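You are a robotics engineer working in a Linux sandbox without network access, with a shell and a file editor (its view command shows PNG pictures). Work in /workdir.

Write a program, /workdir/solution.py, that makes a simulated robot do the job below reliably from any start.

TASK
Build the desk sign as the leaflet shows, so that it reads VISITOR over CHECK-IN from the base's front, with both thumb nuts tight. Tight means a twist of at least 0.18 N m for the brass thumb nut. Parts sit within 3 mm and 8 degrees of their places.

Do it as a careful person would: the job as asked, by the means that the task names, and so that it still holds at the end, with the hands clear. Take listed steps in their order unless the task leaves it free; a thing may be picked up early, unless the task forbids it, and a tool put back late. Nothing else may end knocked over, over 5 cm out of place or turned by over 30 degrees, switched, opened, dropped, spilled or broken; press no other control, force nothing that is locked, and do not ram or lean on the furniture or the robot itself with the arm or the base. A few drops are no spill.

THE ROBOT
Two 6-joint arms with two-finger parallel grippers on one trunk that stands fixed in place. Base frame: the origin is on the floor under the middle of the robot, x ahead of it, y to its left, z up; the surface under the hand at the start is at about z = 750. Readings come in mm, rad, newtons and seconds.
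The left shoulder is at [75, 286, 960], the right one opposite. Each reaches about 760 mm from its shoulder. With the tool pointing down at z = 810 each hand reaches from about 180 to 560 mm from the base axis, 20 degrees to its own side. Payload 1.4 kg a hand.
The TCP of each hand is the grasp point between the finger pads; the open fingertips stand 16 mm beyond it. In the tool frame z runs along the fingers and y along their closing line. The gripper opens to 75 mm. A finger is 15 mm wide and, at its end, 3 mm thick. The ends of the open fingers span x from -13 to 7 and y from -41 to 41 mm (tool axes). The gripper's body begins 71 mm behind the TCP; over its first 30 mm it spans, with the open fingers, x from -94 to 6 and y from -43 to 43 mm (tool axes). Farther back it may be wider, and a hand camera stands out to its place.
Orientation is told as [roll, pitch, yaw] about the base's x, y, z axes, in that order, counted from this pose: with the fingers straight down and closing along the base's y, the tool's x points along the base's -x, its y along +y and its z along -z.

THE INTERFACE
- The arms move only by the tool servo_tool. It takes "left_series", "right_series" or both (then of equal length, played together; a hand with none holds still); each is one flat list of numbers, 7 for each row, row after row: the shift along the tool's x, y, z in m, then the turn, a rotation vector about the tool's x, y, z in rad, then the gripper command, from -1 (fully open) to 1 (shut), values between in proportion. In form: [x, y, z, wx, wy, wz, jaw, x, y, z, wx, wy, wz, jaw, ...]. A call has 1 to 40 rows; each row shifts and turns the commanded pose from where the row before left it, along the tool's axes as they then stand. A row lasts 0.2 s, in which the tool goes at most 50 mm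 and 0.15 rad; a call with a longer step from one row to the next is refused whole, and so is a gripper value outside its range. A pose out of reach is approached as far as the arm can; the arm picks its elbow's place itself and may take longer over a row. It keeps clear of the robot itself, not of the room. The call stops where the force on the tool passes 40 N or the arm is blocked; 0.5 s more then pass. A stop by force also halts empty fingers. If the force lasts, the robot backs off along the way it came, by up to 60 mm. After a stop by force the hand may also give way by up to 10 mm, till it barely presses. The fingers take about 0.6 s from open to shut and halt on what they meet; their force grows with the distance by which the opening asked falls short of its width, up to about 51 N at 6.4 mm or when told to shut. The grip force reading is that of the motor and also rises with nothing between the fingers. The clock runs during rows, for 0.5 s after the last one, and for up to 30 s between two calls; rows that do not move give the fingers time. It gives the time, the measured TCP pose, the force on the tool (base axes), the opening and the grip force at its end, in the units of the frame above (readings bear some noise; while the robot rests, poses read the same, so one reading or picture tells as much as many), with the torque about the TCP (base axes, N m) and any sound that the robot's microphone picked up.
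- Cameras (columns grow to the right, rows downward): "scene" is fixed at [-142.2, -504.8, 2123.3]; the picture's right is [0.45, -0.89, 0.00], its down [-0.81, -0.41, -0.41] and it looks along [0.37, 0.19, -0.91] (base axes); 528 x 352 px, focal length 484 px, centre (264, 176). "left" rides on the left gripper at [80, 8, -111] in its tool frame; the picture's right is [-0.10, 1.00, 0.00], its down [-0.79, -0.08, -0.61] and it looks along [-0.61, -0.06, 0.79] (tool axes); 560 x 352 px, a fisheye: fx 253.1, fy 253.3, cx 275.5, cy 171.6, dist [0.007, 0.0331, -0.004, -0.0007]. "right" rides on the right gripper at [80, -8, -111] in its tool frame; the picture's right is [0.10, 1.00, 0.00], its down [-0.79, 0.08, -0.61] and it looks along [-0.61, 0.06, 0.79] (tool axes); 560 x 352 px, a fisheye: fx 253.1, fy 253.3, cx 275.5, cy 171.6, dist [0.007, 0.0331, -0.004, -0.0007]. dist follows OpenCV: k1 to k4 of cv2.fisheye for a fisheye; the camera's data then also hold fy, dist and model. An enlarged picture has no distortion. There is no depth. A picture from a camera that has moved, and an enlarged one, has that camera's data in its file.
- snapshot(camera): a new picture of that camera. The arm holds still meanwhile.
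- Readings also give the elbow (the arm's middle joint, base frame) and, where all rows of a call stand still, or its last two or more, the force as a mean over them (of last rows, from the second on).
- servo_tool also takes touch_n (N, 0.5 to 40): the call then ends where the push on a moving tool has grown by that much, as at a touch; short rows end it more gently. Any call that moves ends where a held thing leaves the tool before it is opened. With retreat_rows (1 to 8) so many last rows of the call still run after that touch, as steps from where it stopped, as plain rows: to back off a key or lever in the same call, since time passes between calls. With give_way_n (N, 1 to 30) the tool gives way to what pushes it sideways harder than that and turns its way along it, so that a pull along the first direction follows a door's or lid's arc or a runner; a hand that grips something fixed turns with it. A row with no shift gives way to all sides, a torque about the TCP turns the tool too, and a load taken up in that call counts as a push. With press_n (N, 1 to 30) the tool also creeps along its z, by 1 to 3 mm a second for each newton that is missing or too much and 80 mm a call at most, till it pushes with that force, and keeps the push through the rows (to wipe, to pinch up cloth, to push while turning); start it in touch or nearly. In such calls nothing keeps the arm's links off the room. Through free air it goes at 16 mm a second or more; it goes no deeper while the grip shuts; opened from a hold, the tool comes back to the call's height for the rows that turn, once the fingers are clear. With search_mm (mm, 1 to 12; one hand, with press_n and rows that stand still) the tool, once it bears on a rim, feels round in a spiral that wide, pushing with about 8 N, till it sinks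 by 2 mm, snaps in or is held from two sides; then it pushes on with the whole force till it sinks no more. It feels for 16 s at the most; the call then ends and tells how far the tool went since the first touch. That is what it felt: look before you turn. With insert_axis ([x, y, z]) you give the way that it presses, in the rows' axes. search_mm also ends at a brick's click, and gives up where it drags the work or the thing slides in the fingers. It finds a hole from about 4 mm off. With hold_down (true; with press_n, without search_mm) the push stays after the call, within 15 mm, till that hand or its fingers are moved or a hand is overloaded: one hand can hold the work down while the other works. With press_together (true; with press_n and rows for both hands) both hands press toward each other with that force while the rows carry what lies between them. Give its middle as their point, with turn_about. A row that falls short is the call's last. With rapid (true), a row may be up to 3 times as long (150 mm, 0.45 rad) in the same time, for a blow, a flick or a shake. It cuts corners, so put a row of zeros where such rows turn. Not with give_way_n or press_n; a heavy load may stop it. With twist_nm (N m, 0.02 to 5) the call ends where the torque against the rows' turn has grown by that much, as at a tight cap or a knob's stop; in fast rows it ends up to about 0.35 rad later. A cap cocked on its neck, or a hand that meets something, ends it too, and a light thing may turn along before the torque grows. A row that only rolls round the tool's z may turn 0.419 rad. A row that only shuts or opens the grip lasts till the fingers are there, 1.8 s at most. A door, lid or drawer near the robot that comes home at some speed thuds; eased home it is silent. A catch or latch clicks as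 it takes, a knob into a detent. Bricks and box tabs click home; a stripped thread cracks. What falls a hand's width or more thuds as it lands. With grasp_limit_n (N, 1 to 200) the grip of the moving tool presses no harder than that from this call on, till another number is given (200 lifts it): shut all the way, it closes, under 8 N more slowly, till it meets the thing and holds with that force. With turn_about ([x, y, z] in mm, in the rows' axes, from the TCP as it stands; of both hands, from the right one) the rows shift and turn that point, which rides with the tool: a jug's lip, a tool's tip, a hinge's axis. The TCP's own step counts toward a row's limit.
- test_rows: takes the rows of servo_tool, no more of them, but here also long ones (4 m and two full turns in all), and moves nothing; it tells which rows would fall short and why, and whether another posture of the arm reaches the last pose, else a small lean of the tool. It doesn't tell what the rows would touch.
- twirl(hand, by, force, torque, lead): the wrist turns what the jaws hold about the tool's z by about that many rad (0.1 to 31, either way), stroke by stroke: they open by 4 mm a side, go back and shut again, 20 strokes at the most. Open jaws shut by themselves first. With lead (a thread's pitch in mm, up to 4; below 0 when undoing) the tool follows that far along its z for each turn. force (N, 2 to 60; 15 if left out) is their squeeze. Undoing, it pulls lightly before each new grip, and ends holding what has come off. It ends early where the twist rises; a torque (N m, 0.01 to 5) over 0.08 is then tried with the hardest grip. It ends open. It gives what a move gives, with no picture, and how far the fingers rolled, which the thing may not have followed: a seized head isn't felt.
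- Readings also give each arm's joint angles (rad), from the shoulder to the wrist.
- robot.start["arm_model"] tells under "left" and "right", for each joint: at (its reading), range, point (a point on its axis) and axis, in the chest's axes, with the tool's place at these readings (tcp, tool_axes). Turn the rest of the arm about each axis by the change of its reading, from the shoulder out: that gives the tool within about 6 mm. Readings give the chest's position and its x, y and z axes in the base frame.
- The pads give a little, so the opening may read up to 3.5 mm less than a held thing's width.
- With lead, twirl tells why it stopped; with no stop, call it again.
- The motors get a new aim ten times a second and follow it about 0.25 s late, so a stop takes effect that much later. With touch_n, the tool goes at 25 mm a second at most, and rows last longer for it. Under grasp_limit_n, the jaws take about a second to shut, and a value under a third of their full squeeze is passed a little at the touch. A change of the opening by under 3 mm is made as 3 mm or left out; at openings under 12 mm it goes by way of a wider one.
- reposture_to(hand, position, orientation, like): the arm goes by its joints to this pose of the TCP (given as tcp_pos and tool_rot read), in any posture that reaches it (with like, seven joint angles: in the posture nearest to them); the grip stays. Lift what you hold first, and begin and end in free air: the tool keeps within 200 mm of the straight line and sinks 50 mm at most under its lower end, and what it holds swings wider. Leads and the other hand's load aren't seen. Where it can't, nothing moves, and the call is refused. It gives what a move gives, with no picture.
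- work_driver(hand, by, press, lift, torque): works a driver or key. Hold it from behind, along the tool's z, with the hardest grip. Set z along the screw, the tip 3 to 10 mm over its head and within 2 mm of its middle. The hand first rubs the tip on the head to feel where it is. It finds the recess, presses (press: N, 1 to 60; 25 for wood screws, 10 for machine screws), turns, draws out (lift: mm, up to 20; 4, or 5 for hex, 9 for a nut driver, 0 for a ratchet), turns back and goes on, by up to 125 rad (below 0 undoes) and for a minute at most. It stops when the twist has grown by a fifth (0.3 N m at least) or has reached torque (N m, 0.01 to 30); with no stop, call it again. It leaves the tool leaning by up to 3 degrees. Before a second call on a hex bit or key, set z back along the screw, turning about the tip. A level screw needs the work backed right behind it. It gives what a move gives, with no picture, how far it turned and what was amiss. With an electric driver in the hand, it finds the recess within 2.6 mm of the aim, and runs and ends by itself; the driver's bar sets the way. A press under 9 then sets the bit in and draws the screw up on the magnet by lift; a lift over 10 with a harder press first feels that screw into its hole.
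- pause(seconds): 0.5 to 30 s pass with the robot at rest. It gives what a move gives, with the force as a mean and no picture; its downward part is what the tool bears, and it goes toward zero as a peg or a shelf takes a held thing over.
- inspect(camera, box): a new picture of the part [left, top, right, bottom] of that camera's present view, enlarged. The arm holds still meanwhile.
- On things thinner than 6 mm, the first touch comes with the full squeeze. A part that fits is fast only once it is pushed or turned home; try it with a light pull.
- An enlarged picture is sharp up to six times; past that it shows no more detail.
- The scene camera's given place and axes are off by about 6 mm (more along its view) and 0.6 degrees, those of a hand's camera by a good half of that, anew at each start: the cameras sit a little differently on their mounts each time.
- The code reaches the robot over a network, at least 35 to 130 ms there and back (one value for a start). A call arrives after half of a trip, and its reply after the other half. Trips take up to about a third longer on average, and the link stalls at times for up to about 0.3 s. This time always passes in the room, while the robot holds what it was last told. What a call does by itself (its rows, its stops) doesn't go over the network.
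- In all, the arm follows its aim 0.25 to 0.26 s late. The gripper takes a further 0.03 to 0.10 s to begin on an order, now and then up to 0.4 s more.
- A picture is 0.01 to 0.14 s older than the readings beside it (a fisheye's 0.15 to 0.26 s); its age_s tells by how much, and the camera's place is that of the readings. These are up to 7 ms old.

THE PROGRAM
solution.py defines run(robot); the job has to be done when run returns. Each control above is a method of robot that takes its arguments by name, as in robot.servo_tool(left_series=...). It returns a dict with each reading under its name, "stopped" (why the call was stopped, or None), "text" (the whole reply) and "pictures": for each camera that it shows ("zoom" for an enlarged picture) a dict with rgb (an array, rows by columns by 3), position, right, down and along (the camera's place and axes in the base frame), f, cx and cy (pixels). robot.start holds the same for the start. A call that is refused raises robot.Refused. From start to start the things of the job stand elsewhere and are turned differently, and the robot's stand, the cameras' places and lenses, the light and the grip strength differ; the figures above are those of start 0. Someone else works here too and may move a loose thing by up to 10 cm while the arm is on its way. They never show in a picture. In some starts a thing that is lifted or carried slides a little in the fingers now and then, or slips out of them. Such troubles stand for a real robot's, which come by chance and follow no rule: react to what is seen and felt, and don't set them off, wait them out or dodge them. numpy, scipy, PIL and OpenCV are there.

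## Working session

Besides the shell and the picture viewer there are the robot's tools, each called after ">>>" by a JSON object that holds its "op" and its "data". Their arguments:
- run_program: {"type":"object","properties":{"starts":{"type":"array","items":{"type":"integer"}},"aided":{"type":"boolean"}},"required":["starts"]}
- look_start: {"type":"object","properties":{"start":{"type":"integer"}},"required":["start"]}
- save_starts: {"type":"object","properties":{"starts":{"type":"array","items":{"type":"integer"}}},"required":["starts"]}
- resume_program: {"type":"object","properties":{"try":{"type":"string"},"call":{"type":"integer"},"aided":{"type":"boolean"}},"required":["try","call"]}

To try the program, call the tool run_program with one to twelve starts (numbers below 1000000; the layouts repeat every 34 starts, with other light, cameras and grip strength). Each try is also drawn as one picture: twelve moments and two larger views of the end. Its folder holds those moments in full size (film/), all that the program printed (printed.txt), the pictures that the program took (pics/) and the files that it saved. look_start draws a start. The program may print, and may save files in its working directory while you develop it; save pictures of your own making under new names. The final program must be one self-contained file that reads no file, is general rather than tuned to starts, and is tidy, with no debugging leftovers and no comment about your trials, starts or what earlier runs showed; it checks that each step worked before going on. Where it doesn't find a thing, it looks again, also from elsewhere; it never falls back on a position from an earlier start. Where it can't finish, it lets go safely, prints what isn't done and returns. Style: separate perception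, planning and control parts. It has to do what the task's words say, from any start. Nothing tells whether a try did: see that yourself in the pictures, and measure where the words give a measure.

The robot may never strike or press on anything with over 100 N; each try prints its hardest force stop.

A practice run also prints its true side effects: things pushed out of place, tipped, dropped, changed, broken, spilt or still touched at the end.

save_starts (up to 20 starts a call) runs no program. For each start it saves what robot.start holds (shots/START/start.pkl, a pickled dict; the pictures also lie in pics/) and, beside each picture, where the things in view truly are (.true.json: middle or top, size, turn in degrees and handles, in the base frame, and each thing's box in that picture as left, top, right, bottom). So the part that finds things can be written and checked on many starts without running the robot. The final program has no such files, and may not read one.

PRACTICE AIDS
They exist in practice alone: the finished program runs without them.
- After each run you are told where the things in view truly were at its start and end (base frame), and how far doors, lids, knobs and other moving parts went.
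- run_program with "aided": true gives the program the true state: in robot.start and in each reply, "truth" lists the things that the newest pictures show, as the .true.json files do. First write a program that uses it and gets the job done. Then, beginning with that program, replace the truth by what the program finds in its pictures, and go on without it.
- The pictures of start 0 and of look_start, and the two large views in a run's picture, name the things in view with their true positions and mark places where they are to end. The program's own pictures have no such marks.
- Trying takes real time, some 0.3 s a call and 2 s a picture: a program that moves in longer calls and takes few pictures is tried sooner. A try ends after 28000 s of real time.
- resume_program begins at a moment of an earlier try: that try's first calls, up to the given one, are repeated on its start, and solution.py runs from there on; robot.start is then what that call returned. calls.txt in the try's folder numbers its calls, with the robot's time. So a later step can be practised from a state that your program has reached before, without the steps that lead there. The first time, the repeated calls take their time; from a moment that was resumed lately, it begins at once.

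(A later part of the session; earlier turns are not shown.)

```bash
cd /workdir; wc -l src/*.py; cat src/00_head.py src/10_geometry.py src/20_arm.py
```

```text
    26 src/00_head.py
   121 src/10_geometry.py
   151 src/20_arm.py
   319 src/30_shapes.py
   224 src/40_picture.py
   156 src/45_adjust.py
   336 src/50_find.py
    78 src/55_letters.py
   180 src/60_scene.py
   231 src/70_plan.py
   381 src/75_grasps.py
   229 src/80_hand.py
   283 src/85_skills.py
   242 src/90_worker.py
   207 src/95_job.py
  3164 total
"""Build the desk sign: VISITOR over CHECK-IN, both thumb nuts tight.

Parts: geometry and models, perception, planning, control, the job.
Lengths are in mm, angles in rad, poses are 4 x 4 matrices in the robot's base frame.
"""
import copy
import functools
import itertools
from collections import Counter, namedtuple

import cv2
import numpy as np
from scipy import ndimage
from scipy.sparse import coo_matrix
from scipy.sparse.csgraph import connected_components
from scipy.spatial import ConvexHull, cKDTree
from scipy.spatial.transform import Rotation


class Trouble(Exception):
    """A step didn't work out; `thing` is no longer where it was thought to be."""

    def __init__(self, message, thing=None):
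        super().__init__(message)
        self.thing = thing


# ======================================================================================
# Geometry
# ======================================================================================

DEG = np.pi / 180
UP = np.array([0.0, 0.0, 1.0])
FINGERS_DOWN = np.diag([-1.0, 1.0, -1.0])


def rot_x(angle):
    c, s = np.cos(angle), np.sin(angle)
    return np.array([[1, 0, 0], [0, c, -s], [0, s, c]])


def rot_y(angle):
    c, s = np.cos(angle), np.sin(angle)
    return np.array([[c, 0, s], [0, 1, 0], [-s, 0, c]])


def rot_z(angle):
    c, s = np.cos(angle), np.sin(angle)
    return np.array([[c, -s, 0], [s, c, 0], [0, 0, 1]])


def rotation(vector):
    return cv2.Rodrigues(np.array(vector, float))[0]


def rotation_vector(matrix):
    return Rotation.from_matrix(matrix[:3, :3]).as_rotvec()


def frame(axes=None, origin=(0, 0, 0)):
    pose = np.eye(4)
    if axes is not None:
        pose[:3, :3] = axes
    pose[:3, 3] = origin
    return pose


def shift(x, y, z):
    return frame(None, (x, y, z))


def inverse(pose):
    return frame(pose[:3, :3].T, -pose[:3, :3].T @ pose[:3, 3])


def transform(pose, points):
    return np.asarray(points, float) @ pose[:3, :3].T + pose[:3, 3]


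def twist_frame(twist):
    return frame(rotation(twist[:3]), twist[3:])


def nudged(pose, twist):
    """The pose turned about its own origin and shifted, both along the base's axes."""
    return frame(rotation(twist[:3]) @ pose[:3, :3], pose[:3, 3] + twist[3:])


def difference(start, goal):
    """The twist by which `start` has to be nudged to become `goal`."""
    return np.r_[rotation_vector(goal[:3, :3] @ start[:3, :3].T), goal[:3, 3] - start[:3, 3]]


def raised(pose, height):
    return shift(0, 0, height) @ pose


def heading(vector):
    return np.arctan2(vector[1], vector[0])


def unit(vectors):
    return vectors / np.maximum(np.linalg.norm(vectors, axis=-1, keepdims=True), 1e-12)


def tool_down(position, yaw, pitch=0.0, roll=0.0):
    return frame(rot_z(yaw) @ rot_y(pitch) @ rot_x(roll) @ FINGERS_DOWN, position)


def box_corners(low, high):
    return np.array(list(itertools.product(*zip(low, high))), float)


def circle(radius, height, count, centre=(0, 0)):
    angles = (np.arange(count) + 0.5) * 2 * np.pi / count
    return np.c_[centre[0] + radius * np.cos(angles), centre[1] + radius * np.sin(angles),
                 np.full(count, float(height))]


class Solid:
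    """A convex body, given by its corners."""

    def __init__(self, corners):
        self.corners = np.array(corners, float)
        self.planes = np.unique(ConvexHull(self.corners).equations.round(5), axis=0)

    @classmethod
    def box(cls, low, high):
        return cls(box_corners(low, high))

    @classmethod
    def cylinder(cls, radius, bottom, top, centre=(0, 0)):
        return cls(np.r_[circle(radius, bottom, 12, centre), circle(radius, top, 12, centre)])

    def distance(self, points):
        """How far points lie outside the nearest face's plane; negative inside."""
        return (points @ self.planes[:, :3].T + self.planes[:, 3]).max(axis=-1)

    def hides(self, eye, points, margin=0.0):
        """Which sight lines from the eye to the points pass through the body."""
        outside = self.planes[:, :3] @ eye + self.planes[:, 3] - margin
        rate = (points - eye) @ self.planes[:, :3].T
        crossing = -outside / np.where(np.abs(rate) < 1e-9, 1e-9, rate)
        enters = np.where(rate <= -1e-9, crossing, 0).max(axis=-1)
        leaves = np.where(rate > -1e-9, crossing, 1).min(axis=-1)
        return enters < np.minimum(leaves, 1)


# ======================================================================================
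# Models: the arms
# ======================================================================================

SIZES = np.array([264.0, 252.24, 44.0, 0.0, 166.3])  # upper arm, forearm, from wrist to TCP
WRIST_LINK, ELBOW_BEND = 74.0, 1.811
JOINT_LOW = np.array([-2.2, -1.536, 0.035, -1.536, -1.536, -2.059])
JOINT_HIGH = np.array([2.2, 2.059, 3.054, 1.536, 1.536, 2.059])
HOME = np.array([0.0, 0.44, 1.44, 1.26, 0.0, 0.0])
MAX_GAP = 75.0


class Arm:
    """Kinematics of one arm, and how its true pose departs from the one that is read.

    Joints: azimuth, shoulder, elbow, wrist pitch, wrist roll, spin. The errors are joint
    offsets, the foot's tilt and the TCP's error at HOME, the camera's mount, sag under gravity,
    backlash and link sizes. The readings are zeroed at HOME by a shift of the whole arm.
    """

    OFFSET, FOOT, MOUNT, SAG, PLAY, SIZE = (slice(0, 6), slice(6, 12), slice(12, 18), slice(18, 24),
                                            slice(24, 30), slice(30, 35))
    UNITS = np.repeat([DEG, 1.0, DEG, 1.0, DEG, 1.0], [9, 3, 3, 3, 12, 5])
    TYPICAL = UNITS * np.r_[(0, 0.5, 0, -0.5, 0, 0), (0.1, -0.95, 0, -0.3, 0.3, 1.5), np.zeros(6),
                            (0.32, 0, 0.07, 0.13, 0.7, -0.6), (-0.15, -0.06, -0.03, -0.05, -0.09, -0.07),
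                            (1.2, 0.4, 0.6, 0, -1.9)]
    SPREAD = UNITS * np.r_[(0.5, 0.25, 0.45, 2.5, 2.0, 2.3), (0.25, 0.4, 0.2, 0.8, 0.8, 1.0),
                           (0.22, 0.24, 0.16, 2.2, 2.2, 4.3), (0.08, 0.25, 0.03, 0.06, 0.06, 0.2),
                           [0.025] * 6, (0.7, 0.7, 0.8, 0.6, 0.6)]

    def __init__(self, side, mount):
        self.side, self.mount = side, mount
        self.foot = np.array([60.0, -300.0 if side == "right" else 300.0, 960.0])
        self.assume(self.TYPICAL)

    def assume(self, errors):
        """Take these to be the arm's errors."""
        self.errors, self.sizes, self.zeroing = errors, SIZES + errors[self.SIZE], np.zeros(3)
        self.true_mount = self.mount @ twist_frame(errors[self.MOUNT])
        self.footing = frame(rotation(errors[self.FOOT][:3]), self.foot) @ shift(*-self.foot)
        self.zeroing = (self.forward(HOME) - self.true_tool(HOME))[:3, 3] + errors[self.FOOT][3:]
        self.footing = shift(*self.zeroing) @ self.footing
        return self

    def carry(self, motion):
        """Change the errors so that the true poses follow a rigid motion of the room."""
        errors = self.errors.copy()
        errors[self.FOOT] = np.r_[rotation_vector(motion @ self.footing),
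                                  (motion @ self.true_tool(HOME) - self.forward(HOME))[:3, 3]]
        self.assume(errors)

    @staticmethod
    def _slopes(joints):
        """How far the upper arm, the forearm and the wrist link point below the level."""
        return np.cumsum(joints[1:4]) - [np.pi / 2, ELBOW_BEND, np.pi / 2]

    def skeleton(self, joints, sizes=SIZES):
        """Places of the shoulder, the elbow and the two wrist joints."""
        slopes = self._slopes(joints)
        links = np.array([*sizes[:2], WRIST_LINK])
        out = 20 + np.r_[0, np.cumsum(links * np.cos(slopes))]
        down = np.r_[0, np.cumsum(links * np.sin(slopes))]
        return self.foot + np.c_[out * np.cos(joints[0]), out * np.sin(joints[0]), -down]

    def forward(self, joints, sizes=SIZES):
        pitch = self._slopes(joints)[2] - np.pi / 2
        axes = tool_down((0, 0, 0), joints[0], pitch, joints[4])[:3, :3] @ rot_z(joints[5])
        return frame(axes, self.skeleton(joints, sizes)[3] + axes @ sizes[2:])

    def backward(self, poses, sizes=SIZES):
        """Joints for read poses, regardless of their ranges; NaN where they are too far."""
        axes, (upper, fore) = poses[..., :3, :3], sizes[:2]
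        x, y, z = np.moveaxis(poses[..., :3, 3] - axes @ sizes[2:] - self.foot, -1, 0)
        azimuth = np.arctan2(y, x)
        cos, sin = np.cos(azimuth)[..., None], np.sin(azimuth)[..., None]
        ahead = cos * axes[..., 0, :] + sin * axes[..., 1, :]
        aside = cos * axes[..., 1, :] - sin * axes[..., 0, :]
        pitch = np.arctan2(-ahead[..., 2], -axes[..., 2, 2])
        roll, spin = np.arcsin(np.clip(aside[..., 2], -1, 1)), np.arctan2(aside[..., 0], aside[..., 1])
        out, down = np.hypot(x, y) - 20 + WRIST_LINK * np.sin(pitch), -z - WRIST_LINK * np.cos(pitch)
        cosine = (out**2 + down**2 - upper**2 - fore**2) / (2 * upper * fore)
        bend = np.arccos(np.where(np.abs(cosine) > 1, np.nan, cosine))
        shoulder = np.pi / 2 + np.arctan2(down, out) - np.arctan2(fore * np.sin(bend), upper + fore * cosine)
        elbow = bend - np.pi / 2 + ELBOW_BEND
        return np.stack([azimuth, shoulder, elbow, pitch + np.pi - shoulder - elbow, roll, spin], -1)

    def point_rates(self, joints, point):
        """How fast a point of the tool moves with each joint."""
        places = [transform(self.forward(joints + step), point) for step in np.eye(7, 6) * 1e-4]
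        return (np.array(places[:6]) - places[6]) / 1e-4

    def _stretch(self, joints):
        """The elbow's bend, and the zeroing's part along the arm as a share of its length."""
        along = self.zeroing[0] * np.cos(joints[..., 0]) + self.zeroing[1] * np.sin(joints[..., 0])
        return joints[..., 2] + np.pi / 2 - ELBOW_BEND, np.abs(along) / SIZES[:2].sum()

    def room(self, joints):
        """How far the joints are from the nearest end of range, or from too straight an elbow."""
        bend, share = self._stretch(joints)
        return np.minimum(np.minimum(joints - JOINT_LOW, JOINT_HIGH - joints).min(-1),
                          bend - np.maximum(0.14, np.sqrt(6 * share)))

    def _bending(self, joints, preload):
        """How far the joints truly lie beyond their readings. The zeroing acts through the
        elbow, and so falls short where that is nearly straight."""
        slopes = self._slopes(joints)
        upper, fore, hand = np.cos(slopes) * [1, 1, np.cos(joints[4])]
        sideways = np.sin(slopes[2]) * np.sin(joints[4])
        loads = self.errors[self.SAG] * [upper, fore, hand, fore, hand, sideways]
        bend, share = self._stretch(joints)
        short = 2 * np.arccos(np.cos(bend / 2) * np.cos(share / np.sin(max(bend, 0.2) / 2))) - abs(bend)
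        sag = np.array([0, loads[:3].sum() - 0.49 * short, loads[3] + short, loads[4] - 0.51 * short, loads[5], 0])
        return self.errors[self.OFFSET] + sag + self.errors[self.PLAY] * preload

    def true_tool(self, joints, preload=0.0):
        return self.footing @ self.forward(joints + self._bending(joints, preload), self.sizes)

    def true_camera(self, joints, preload=0.0):
        return self.true_tool(joints, preload) @ self.true_mount

    def camera_response(self, joints, preload):
        """The camera's twist, in its own axes, for one spread of each error."""
        back = inverse(self.true_camera(joints, preload))
        moved = [back @ copy.copy(self).assume(self.errors + step).true_camera(joints, preload)
                 for step in np.diag(self.SPREAD) * 0.01]
        return np.array([np.r_[rotation_vector(m), m[:3, 3]] for m in moved]).T / 0.01

    def _true_joints(self, tools):
        return self.backward(inverse(self.footing) @ tools, self.sizes)

    def rough_joints(self, tools):
        """About the joint readings at which the tool truly has these poses."""
        return self._true_joints(tools) - self.errors[self.OFFSET]

    def joints_for(self, tool, preload=0.0, margin=0.03):
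        """Joint readings at which the tool truly has this pose; None if out of reach."""
        bent = self._true_joints(tool)
        if np.isnan(bent).any():
            return None
        joints = bent - self.errors[self.OFFSET]
        for _ in range(8):
            joints, before = bent - self._bending(joints, preload), joints
            if np.abs(joints - before).max() < 0.003:
                break
        return joints if self.room(joints) > margin else None


def preload_of(command, joints):
    """To which side of its backlash each joint is driven, from -1 to 1."""
    return np.clip((command - joints) / 0.0015, -1, 1)
```

```bash
cd /workdir; cat src/30_shapes.py src/40_picture.py
```

```text
# ======================================================================================
# Models: the things of the job and the gripper
# ======================================================================================
# Every part's x points away from the reader, its y to the reader's left and its z up.

DESK = 750.0
TILE = np.array([12.0, 30.0, 48.0])
SLOT_SIZE, SLOT_PITCH, SLOT_DEPTH = (13.2, 31.2), 34.0, 7.0
LOWER_ROW, UPPER_ROW = "CHECK-IN", "VISITOR"
HALF_LENGTH, POST_Y = 168.0, 152.0
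PLATE_TOP, BASE_TOP = 6.0, 22.0
POST_STEPS = ((8.5, 63.5), (6.0, 119.5), (3.0, 143.5))
POST_TIP = POST_STEPS[-1][1]
NUT_HEAD, NUT_COLLAR, NUT_SEAT = (12.7, -3.0, 8.0), (9.5, -8.0, -3.0), 137.5
TRAY_TOP, TRAY_FLOOR, CRADLE_TOP = 11.0, 5.0, 14.0

# What tells the inner side of an edge from the outer one; from RIDGE on any change will do.
BLUE, WARM, BRASS, BRIGHT, DARK, DIM, RIDGE, BORE = range(8)
Edges = namedtuple("Edges", "points along inward cue")


def join_edges(parts):
    parts = [Edges(np.zeros((0, 3)), np.zeros((0, 3)), np.zeros((0, 3)), np.zeros(0, int)), *parts]
    return Edges(*(np.concatenate(column) for column in zip(*parts)))


def line_edge(start, end, inward, cue, step=3.0, trim=1.5):
    start, end = np.array(start, float), np.array(end, float)
    length = np.linalg.norm(end - start)
    along = (end - start) / length
    count = max(2, int(length / step))
    points = start + np.linspace(trim, length - trim, count)[:, None] * along
    return Edges(points, np.tile(along, (count, 1)), np.tile(inward, (count, 1)) * 1.0,
                 np.full(count, cue))


def ring_edge(radius, height, centre, cue, outside=False, count=16):
    points = circle(radius, height, count, centre)
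    radial = circle(1, 0, count)
    return Edges(points, np.cross(UP, radial), radial if outside else -radial, np.full(count, cue))


def box_outline(eye, low, high, cue, step, bevel=0.0, pinched=None):
    """The edges of a box that bound it as seen from the eye. If it is pinched along an axis, all
    edges in view that run from finger to finger count, and the more."""
    bounds, axes, parts = np.array([low, high], float), np.eye(3), []
    facing = np.array([eye < bounds[0], eye > bounds[1]])
    for a, b, c in ((0, 1, 2), (0, 2, 1), (1, 2, 0)):
        for i, j in itertools.product((0, 1), (0, 1)):
            faces = int(facing[i, a]) + facing[j, b]
            if faces == 1 or (faces == 2 and c == pinched):
                inward = (1 - 2 * i) * axes[a] + (1 - 2 * j) * axes[b]
                corner = bounds[i, a] * axes[a] + bounds[j, b] * axes[b] + bevel * inward
                style = (DIM if faces == 1 else RIDGE, np.ptp(bounds[:, c]) / 20) if c == pinched else (cue, step)
                parts.append(line_edge(*corner + bounds[:, c, None] * axes[c], inward, *style))
    return parts


def cylinder_outline(eye, radius, bottom, top, centre, cue, step=3.0):
    offset = eye[:2] - centre
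    if np.linalg.norm(offset) < radius + 3:
        return []
    parts = []
    for side in (-1, 1):
        angle = heading(offset) + side * np.arccos(radius / np.linalg.norm(offset))
        radial = np.array([np.cos(angle), np.sin(angle), 0])
        foot = np.r_[centre, 0] + radius * radial
        parts.append(line_edge(foot + bottom * UP, foot + top * UP, -radial, cue, step))
    return parts


def slot_y(index, count):
    return ((count - 1) / 2 - index) * SLOT_PITCH


def slot_rims(count, height):
    x, y = np.array(SLOT_SIZE) / 2
    parts = []
    for middle in slot_y(np.arange(count), count):
        for s in (-1, 1):
            parts.append(line_edge((s * x, middle - y, height), (s * x, middle + y, height),
                                   (s, 0, 0), BRIGHT, 5.0, 3.0))
            parts.append(line_edge((-x, middle + s * y, height), (x, middle + s * y, height),
                                   (0, s, 0), BRIGHT, 3.0, 2.5))
    return parts


class Thing:
    """A rigid part: its pose, its convex pieces and the edges by which it is seen."""

    solids, pinched = (), None
    slack = (0.5 * DEG, 0.5)  # how far it may be off square and off the middle between the pads
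    steadiness = 0.016  # the agreement that it takes to believe in a slide, per mm or degree

    def __init__(self, pose):
        self.pose = pose

    @property
    def bulk(self):
        """The pieces that a hand keeps clear of."""
        return self.solids

    @property
    def corners(self):
        return transform(self.pose, np.concatenate([solid.corners for solid in self.solids]))

    @property
    def place(self):
        return self.pose[:3, 3]

    def distance(self, points):
        local = transform(inverse(self.pose), points)
        return np.min([solid.distance(local) for solid in self.solids], axis=0)


class Tile(Thing):
    """Its origin is its middle; the letter is on the face toward -x."""

    solids = (Solid.box(-TILE / 2, TILE / 2),)
    radius, colour, name = 30.0, "blue", "a tile"
    core = box_corners((-2, -9, -17), (2, 9, 17))
    letter, slack = None, (0.05 * DEG, 0.15)

    @property
    def aliases(self):
        """Turns that leave it looking the same, as far as is known."""
        same = self.letter is None or self.letter in SAME_UPSIDE_DOWN
        return [np.eye(4), *[frame(rot_x(np.pi))] * same]

    def pose_like(self, other):
        """Of the poses in which it fills the same room, the one most like another."""
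        poses = [self.pose @ np.diag([x, y, x * y, 1]) for x in (1, -1) for y in (1, -1)]
        return max(poses, key=lambda pose: np.trace(pose[:3, :3].T @ other[:3, :3]))

    def outline(self, eye):
        return join_edges(box_outline(eye, -TILE / 2, TILE / 2, BLUE, 3.0, 0.25, self.pinched))


class Nut(Thing):
    """Its origin is its middle; z runs from the collar to the knurled head."""

    solids = (Solid.cylinder(*NUT_HEAD), Solid.cylinder(*NUT_COLLAR))
    radius, colour, name = 16.0, "brass", "a thumb nut"
    core = circle(8, 3, 8)
    aliases = [frame(rot_z(angle * DEG)) for angle in range(0, 360, 15)]

    def pose_like(self, other):
        """Its pose with its y level, so that the fingers can close along it."""
        axis = self.pose[:3, 2]
        level = unit(np.cross(UP, axis)) if abs(axis[2]) < 0.9999 else other[:3, 1] * (1, 1, 0)
        return frame(np.c_[np.cross(unit(level), axis), unit(level), axis], self.place)

    def outline(self, eye):
        parts = []
        for radius, bottom, top in (NUT_HEAD, NUT_COLLAR):
            parts += cylinder_outline(eye, radius, bottom, top, (0, 0), BRASS, 2.0)
            for height, up in ((bottom, -1), (top, 1)):
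                ring = ring_edge(radius, height, (0, 0), BRASS, count=32)
                bounds = ((eye[2] - height) * up > 0) != (((ring.points - eye) * ring.inward).sum(1) > 0)
                ring = ring._replace(inward=ring.inward - up * UP)
                parts.append(Edges(*(column[bounds] for column in ring)))
        edges = join_edges(parts)
        beyond = eye + 2 * (edges.points - 0.5 * edges.inward - eye)
        bounds = ~np.any([solid.hides(eye, beyond) for solid in self.solids], axis=0)
        bores = [ring_edge(3.1, height, (0, 0), BORE, count=24)
                 for height in (NUT_HEAD[2], NUT_COLLAR[1]) if unit(eye - height * UP)[2] * np.sign(height) > 0.25]
        return join_edges([Edges(*(column[bounds] for column in edges)), *bores])


class Tray(Thing):
    """A flat block with a grid of slots and the peg for a nut."""

    solids = (Solid.box((-100, -85, 0), (100, 85, TRAY_TOP)),
              *(Solid.cylinder(2.5, TRAY_TOP, TRAY_TOP + 9, (-75, y)) for y in (-52, 0)))
    slots = [(x, y) for x in (75, 0) for y in (-52, 0, 52)] + [(-75, 52)]
    radius = 135.0


class Cradle(Thing):
    """A plate with two bars, across which the rails lie side by side."""

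    solids = (Solid.box((-52, -98, 0), (52, 98, 4)),
              *(Solid.box((-52, y - 8, 0), (52, y + 8, CRADLE_TOP)) for y in (-90, 90)))
    radius = 115.0


class Leaflet(Thing):
    """A leaning board; its origin is the middle of its foot."""

    face = frame(rot_y(30 * DEG))
    solids = (Solid(np.r_[transform(face, box_corners((0, -212, 0), (6, 212, 308))),
                          box_corners((0, -212, 0), (170, 212, 0))]),)
    radius = 380.0
    plan_middle, plan_half = np.array([0, -100, 51.0]), np.array([0, 92.4, 22.4])

    def outline(self, eye):
        """The edges of the sign's dark plan, which is printed at the lower right."""
        ways = np.array([(0, -1, -1), (0, 1, -1), (0, 1, 1), (0, -1, 1)])
        corners = transform(self.face, self.plan_middle + ways * self.plan_half)
        return join_edges([line_edge(a, b, corners.mean(0) - (a + b) / 2, DARK, 5.0)
                           for a, b in zip(corners, np.roll(corners, 1, 0))])


class Stand(Thing):
    """The slab on which the robot's arms stand; it reaches over the desk's edge."""

    bounds = ((-100, -435, 800), (160, 435, 860))
    solids = (Solid.box(*bounds), Solid.cylinder(60, 860, 1010, (60, -300)),
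              Solid.cylinder(60, 860, 1010, (60, 300)))
    radius = 1200.0

    def outline(self, eye):
        edges = join_edges(box_outline(eye, *self.bounds, DARK, 15.0))
        return Edges(*(column[edges.points[:, 0] > 90] for column in edges))


class Base(Thing):
    """Its origin is on the desk, under the middle of the row of slots."""

    radius = 230.0
    posts = [(0.0, -POST_Y), (0.0, POST_Y)]
    strip = ((-20, -HALF_LENGTH, PLATE_TOP), (20, HALF_LENGTH, BASE_TOP))
    solids = (Solid.box(*strip), Solid.box((-45, -172, 0), (45, 172, PLATE_TOP)),
              *(Solid.cylinder(radius, BASE_TOP, top, post)
                for post in posts for radius, top in POST_STEPS))
    bulk = (*solids, *(Solid.cylinder(6, BASE_TOP, POST_TIP, post) for post in posts))
    row, height = LOWER_ROW, BASE_TOP
    rims = slot_rims(len(row), height)

    def outline(self, eye):
        parts = box_outline(eye, *self.strip, WARM, 8.0) + self.rims
        for post in self.posts:
            bottom = BASE_TOP
            for radius, top in POST_STEPS:
                parts += cylinder_outline(eye, radius, bottom, top - 1, post, WARM)
                bottom = top
        return join_edges(parts)


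class Rail(Thing):
    """Its origin is the middle of its underside."""

    radius, colour, row, steadiness = 170.0, "wood", UPPER_ROW, 0.004
    core = np.c_[np.tile((-9, 9), 12), np.linspace(-160, 160, 24), np.full(24, 9)]
    aliases = [np.eye(4), frame(rot_z(np.pi))]

    def __init__(self, pose, slotted):
        super().__init__(pose)
        self.slotted, self.name = slotted, "the slotted rail" if slotted else "the top rail"
        self.seat = POST_STEPS[0 if slotted else 1][1]
        self.height, self.hole = (14.0, 6.65) if slotted else (10.0, 3.75)
        self.bounds = ((-14, -HALF_LENGTH, 0), (14, HALF_LENGTH, self.height))
        self.solids = (Solid.box(*self.bounds),)
        self.rims = [ring_edge(self.hole, self.height, post, BRIGHT, True) for post in Base.posts]
        if slotted:
            self.rims += slot_rims(len(self.row), self.height)

    def outline(self, eye):
        return join_edges(box_outline(eye, *self.bounds, WARM, 8.0) + self.rims)


class Fingertips(Thing):
    """The open fingers as their own camera sees them; they tell how it is mounted."""

    def __init__(self, picture):
        self.picture = picture

    @property
    def pose(self):
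        return self.picture.tool

    def outline(self, eye):
        parts = []
        for s in (-1, 1):
            parts += [line_edge((6.9, s * 40.15, 12), (7, s * 43.65, -8), (0, -s, 0), DARK, 2, 0),
                      line_edge((7, s * 46.8, -18), (7, s * 57.7, -44), (0, -s, 0), DARK, 2.8, 0),
                      line_edge((-14.2, s * 37.5, 6), (-30.2, s * 37.5, -18), (0, s, 0), DARK, 2.8, 0),
                      line_edge((5.9, s * 38.5, 16), (5.9, s * 39.3, 16), (0, 0, -1), DARK, 0.25, 0)]
        return join_edges(parts)


FINGER_SECTIONS = ((16, -8, 3), (-10, -26, 6.5), (-48, -58, 22), (-60, -94, 23))


@functools.lru_cache(maxsize=None)
def gripper_solids(gap):
    """The fingers and the body, in the tool's frame."""
    def slab(z, back, thickness, side):
        return [(x, side * (gap / 2 + t), z) for x in (back, 7) for t in (0, thickness)]

    fingers = [Solid(slab(*lower, side) + slab(*upper, side))
               for side in (-1, 1) for lower, upper in zip(FINGER_SECTIONS, FINGER_SECTIONS[1:])]
    width = max(43, gap / 2 + 23)
    return fingers + [Solid.box((-94, -width, -101), (7, width, -60)),
                      Solid.cylinder(32, -200, -101, (-44, 0))]


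def arc(centre, radii, start, end):
    angles = np.linspace(start, end, 24) * DEG
    return list(np.c_[np.cos(angles), np.sin(angles)] * radii + centre)


STROKES = {
    "-": [[(-5, 0), (5, 0)]],
    "C": [arc((1, 0), (8.3, 11.7), 35, 325)],
    "E": [[(7, 11.5), (-6.5, 11.5), (-6.5, -11.5), (7, -11.5)], [(-6.5, 0), (4.5, 0)]],
    "H": [[(-7.3, 11.5), (-7.3, -11.5)], [(7.3, 11.5), (7.3, -11.5)], [(-7.3, 0), (7.3, 0)]],
    "I": [[(0, 11.5), (0, -11.5)]],
    "K": [[(-6.5, 11.5), (-6.5, -11.5)], [(7.3, 11.5), (-6.5, -2)], [(-2, 2), (7.5, -11.5)]],
    "N": [[(-7.3, -11.5), (-7.3, 11.5), (7.3, -11.5), (7.3, 11.5)]],
    "O": [arc((0, 0), (8.3, 11.7), 0, 360)],
    "R": [[(-6, -11.5), (-6, 11.5), *arc((1, 5.7), 5.8, 90, -90), (-6, 0)], [(0, 0), (7, -11.5)]],
    "S": [arc((0, 5.8), (6.5, 5.8), 25, 270) + arc((0, -5.8), (6.5, 5.8), 90, -155)],
    "T": [[(-8, 11.5), (8, 11.5)], [(0, 11.5), (0, -11.5)]],
    "V": [[(-8.3, 11.5), (0, -11.5), (8.3, 11.5)]],
}
SAME_UPSIDE_DOWN = "-HINOS"


# ======================================================================================
# Perception: pictures
# ======================================================================================

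# For each cue: the weights of the log colours, the least level inside, the least step across the
# edge, the pixels by which the edge shows too far inward, and its roughness in mm.
CUES = np.array([(-1, 0, 1, 0.1, 0.15, 0.17, 0.12),
                 (1, 0, -1, 0.25, 0.18, 0.15, 0.12),
                 (0, 1, -1, 0.15, 0.1, 0.17, 0.4),
                 (0.33, 0.33, 0.33, -9, 0.12, -0.25, 0.12),
                 (-0.33, -0.33, -0.33, -9, 0.3, 0, 0.12),
                 (-1, 0, 0, -9, 0.2, 0, 0.3),
                 (0, 0, 0, -9, 0.2, 0, 0.3),
                 (0, 0, 0, -9, 0.3, 0, 0.12)])
CUE_WEIGHTS, (CUE_LEVEL, CUE_CONTRAST, CUE_BIAS, CUE_ROUGHNESS) = CUES[:, :3], CUES[:, 3:].T

Sighting = namedtuple("Sighting", "picture thing points normals expected")


def camera_pose(data):
    u, _, vt = np.linalg.svd(np.array([data["right"], data["down"], data["along"]], float).T)
    return frame(u @ vt, data["position"])


def sample(image, pixels):
    """Values of an image at pixel places of any shape."""
    count = pixels.size // 2
    flat = np.resize(np.clip(pixels, -9, 9999).astype(np.float32), (count // 1000 + 1, 1000, 2))
    values = cv2.remap(image.astype(np.float32), flat, None, cv2.INTER_LINEAR)
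    return values.reshape(-1, *image.shape[2:])[:count].reshape(pixels.shape[:-1] + image.shape[2:])


class Picture:
    """A picture of a hand camera, with the arm's state in which it was taken."""

    def __init__(self, data, arm, command, gap, white):
        self.rgb = np.asarray(data["rgb"], np.uint8)
        self.arm, self.gap = arm, gap
        self.focal = np.array([data["f"], data.get("fy", data["f"])], float)
        self.centre = np.array([data["cx"], data["cy"]], float) - 0.5
        self.distortion = np.array(data["dist"]) if data.get("model") == "fisheye" else None
        self.joints = arm.backward(camera_pose(data) @ inverse(arm.mount))
        self.preload = preload_of(command, self.joints)
        self.white = white
        self.wobble = np.zeros(6)
        self.masks = {}
        self.response = None
        self.update()

    def update(self):
        self.pose = self.arm.true_camera(self.joints, self.preload) @ twist_frame(self.wobble)
        self.tool = self.pose @ inverse(self.arm.true_mount)
        self.eye = self.pose[:3, 3]

    def seen_from(self, joints):
        """The same lens in another posture, for working out what it would show."""
        view = copy.copy(self)
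        view.joints, view.wobble = joints, np.zeros(6)
        view.update()
        return view

    def blind_to(self, things):
        """A copy in which nothing is seen where these small things show."""
        view, free = copy.copy(self), self.mask("open").copy()
        for thing in things:
            grown = thing.corners + 4 * unit(thing.corners - thing.place)
            cv2.fillConvexPoly(free, cv2.convexHull(self.project(grown).round().astype(np.int32)), 0)
        view.masks = {**self.masks, "open": free}
        return view

    def _bent(self, angles):
        return angles * np.polyval(np.r_[self.distortion[::-1], 1], angles**2)

    def project(self, points):
        return self.pixels((points - self.eye) @ self.pose[:3, :3])

    def pixels(self, local):
        """Where points show that are given in the camera's axes."""
        if self.distortion is None:
            scale = 1 / np.maximum(local[..., 2], 1e-3)
        else:
            radius = np.maximum(np.hypot(local[..., 0], local[..., 1]), 1e-9)
            scale = self._bent(np.minimum(np.arctan2(radius, local[..., 2]), 1.6)) / radius
        return local[..., :2] * scale[..., None] * self.focal + self.centre

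    def rays(self, pixels):
        """Unit sight lines in the camera's axes."""
        plane = (pixels - self.centre) / self.focal
        if self.distortion is None:
            return unit(np.concatenate([plane, np.ones_like(plane[..., :1])], -1))
        radius = np.linalg.norm(plane, axis=-1, keepdims=True)
        table = np.linspace(0, 1.5, 600)
        angle = np.interp(radius, self._bent(table), table)
        return np.concatenate([unit(plane) * np.sin(angle), np.cos(angle)], -1)

    def on_level(self, pixels, height):
        """Where the sight lines of these pixels come down to a height."""
        rays = self.rays(pixels) @ self.pose[:3, :3].T
        return self.eye + rays * (height - self.eye[2]) / np.minimum(rays[..., 2:], -1e-3)

    def in_frame(self, pixels, border=3):
        inside = np.all((pixels >= border) & (pixels < np.array(self.rgb.shape[1::-1]) - border), -1)
        if self.distortion is not None:
            inside &= np.linalg.norm(pixels - self.centre, axis=-1) < 284 - border
        return inside

    def behind_gripper(self, points, margin):
        eye = self.arm.true_mount[:3, 3]
        local = transform(inverse(self.tool), points)
        return np.any([s.hides(eye, local, margin) for s in gripper_solids(round(self.gap))], 0)

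    def logs(self):
        """Logarithms of the colours; the desk is neutral."""
        return np.log(cv2.GaussianBlur(self.rgb.astype(np.float32), (0, 0), 0.7) + 6) - self.white

    def mask(self, name):
        if name not in self.masks:
            self.masks[name] = getattr(self, "_mask_" + name)().astype(np.uint8)
        return self.masks[name]

    def _mask_open(self):
        height, width = self.rgb.shape[:2]
        pixels = np.stack(np.meshgrid(np.arange(1.5, width, 4), np.arange(1.5, height, 4)), -1)
        far = transform(self.pose, 500 * self.rays(pixels))
        free = self.in_frame(pixels, 1) & ~self.behind_gripper(far, 3.0)
        return cv2.resize(free.astype(np.uint8), (width, height), interpolation=cv2.INTER_NEAREST)

    def _mask_blue(self):
        blue = (self.logs() @ CUE_WEIGHTS[BLUE] > 0.21).astype(np.uint8)
        disc = cv2.getStructuringElement(cv2.MORPH_ELLIPSE, (int(self.focal[0] / 80) * 2 + 1,) * 2)
        return ndimage.binary_fill_holes(cv2.morphologyEx(blue, cv2.MORPH_CLOSE, disc))

    def _mask_brass(self):
        red, green, blue = np.moveaxis(self.logs(), 2, 0)
        return (green - blue > 0.6) & (green - blue > 1.3 * (red - green))

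    def _mask_wood(self):
        return (self.logs() @ CUE_WEIGHTS[WARM] > 0.27) & (self.mask("brass") == 0)

    def shows(self, name, points):
        """Whether the points are in view, and whether they have that colour there."""
        return self.shows_at(name, self.project(points))

    def shows_at(self, name, pixels):
        pixels = np.rint(pixels).astype(int)
        column = np.clip(pixels[..., 0], 0, self.rgb.shape[1] - 1)
        row = np.clip(pixels[..., 1], 0, self.rgb.shape[0] - 1)
        seen = (column == pixels[..., 0]) & (row == pixels[..., 1])
        seen &= self.mask("open")[row, column] > 0
        return seen, seen & (self.mask(name)[row, column] > 0)

    def hidden(self, points, things, margin=0.5):
        hidden = np.zeros(points.shape[:-1], bool)
        for thing in things:
            back = inverse(thing.pose)
            eye, local = transform(back, self.eye), transform(back, points)
            near = np.linalg.norm(np.cross(unit(local - eye), eye), axis=-1) < thing.radius + 2
            if near.any():
                for solid in thing.solids:
                    hidden[near] |= solid.hides(eye, local[near], margin)
        return hidden

    def sight(self, thing, reach, others=()):
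        """Find the thing's edges within `reach` mm of where they are expected."""
        edges = thing.outline(transform(inverse(thing.pose), self.eye))
        points = transform(thing.pose, edges.points)
        pixels = self.project(points)
        keep = self.in_frame(pixels, 5)
        if keep.any() and thing.solids:
            keep[keep] = ~(self.behind_gripper(points[keep], 1.0)
                           | self.hidden(points[keep], [thing], -0.4)
                           | self.hidden(points[keep], [o for o in others if o is not thing]))
        edges, points, pixels = Edges(*(c[keep] for c in edges)), points[keep], pixels[keep]
        if not keep.any():
            return Sighting(self, thing, points, points, 0)
        axes = thing.pose[:3, :3].T
        along = unit(self.project(points + 0.1 * edges.along @ axes) - pixels)
        across = along[:, ::-1] * [1, -1]
        inner = self.project(points + 0.1 * edges.inward @ axes) - pixels
        across *= np.where((inner * across).sum(1) < 0, -1, 1)[:, None]
        distance = np.linalg.norm(points - self.eye, axis=1)
        window = np.clip(reach * self.focal[0] / distance, 1.5, 40)
        offset, found = self._search(pixels, across, window, edges.cue)
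        pixels = pixels + (offset - CUE_BIAS[edges.cue])[:, None] * across
        normals = unit(np.cross(self.rays(pixels), self.rays(pixels + along)))
        normals /= np.hypot(0.4 / self.focal[0], CUE_ROUGHNESS[edges.cue] / distance)[:, None]
        return Sighting(self, thing, edges.points[found], normals[found], len(points))

    def _search(self, pixels, across, window, cue):
        """The step of the right kind along each search line, to a fraction of a pixel."""
        steps = np.arange(-np.ceil(window.max()) - 3, np.ceil(window.max()) + 3.1, 0.5)
        lines = pixels[:, None] + steps[:, None] * across[:, None]
        along = across[:, None, ::-1] * [1, -1]
        strips = sample(self.rgb, np.stack([lines - along, lines, lines + along]))
        colours = strips.mean(0)
        askew = np.linalg.norm(ndimage.gaussian_filter1d(strips[2] - strips[0], 1.6, axis=1), axis=2) / 4
        slope = np.linalg.norm(ndimage.gaussian_filter1d(colours, 1.6, axis=1, order=1), axis=2)
        logs = ndimage.gaussian_filter1d(np.log(colours + 6) - self.white, 1.0, axis=1)
        inner, outer, cue = np.roll(logs, -3, 1), np.roll(logs, 3, 1), cue[:, None]
        contrast = np.where(cue >= RIDGE, np.linalg.norm(inner - outer, axis=2),
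                            ((inner - outer) * CUE_WEIGHTS[cue]).sum(2))
        good = (slope >= np.roll(slope, 1, 1)) & (slope > np.roll(slope, -1, 1)) & (slope > 1.0)
        good &= (contrast > CUE_CONTRAST[cue]) & ((inner * CUE_WEIGHTS[cue]).sum(2) > CUE_LEVEL[cue])
        good &= (cue < RIDGE) | (askew < 0.5 * slope)
        if BLUE in cue:
            good &= (cue != BLUE) | (np.roll(sample(self.mask("blue"), lines), 5, 1) < 0.5)
        good &= (np.abs(steps) <= window[:, None]) & self.in_frame(lines, 2)
        score = good * np.sqrt(slope) * contrast * np.exp(-(steps / window[:, None])**2)
        best, rows = np.clip(score.argmax(1), 1, len(steps) - 2), np.arange(len(pixels))
        before, peak, after = (slope[rows, best + k] for k in (-1, 0, 1))
        fraction = (before - after) / np.minimum(2 * (before - 2 * peak + after), -1e-6)
        return steps[best] + 0.5 * np.clip(fraction, -1, 1), good[rows, best]


def balance_white(pictures):
    """The colour cast of one camera, from the bright grey surfaces below it."""
    casts = []
    for picture in pictures:
        logs = picture.logs()[10:130, 150:410].reshape(-1, 3) + picture.white
        logs = logs[logs.mean(1) > np.median(logs.mean(1))]
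        casts.append(np.median(logs - logs[:, 1:2], axis=0))
    return np.median(casts, axis=0).astype(np.float32)
```

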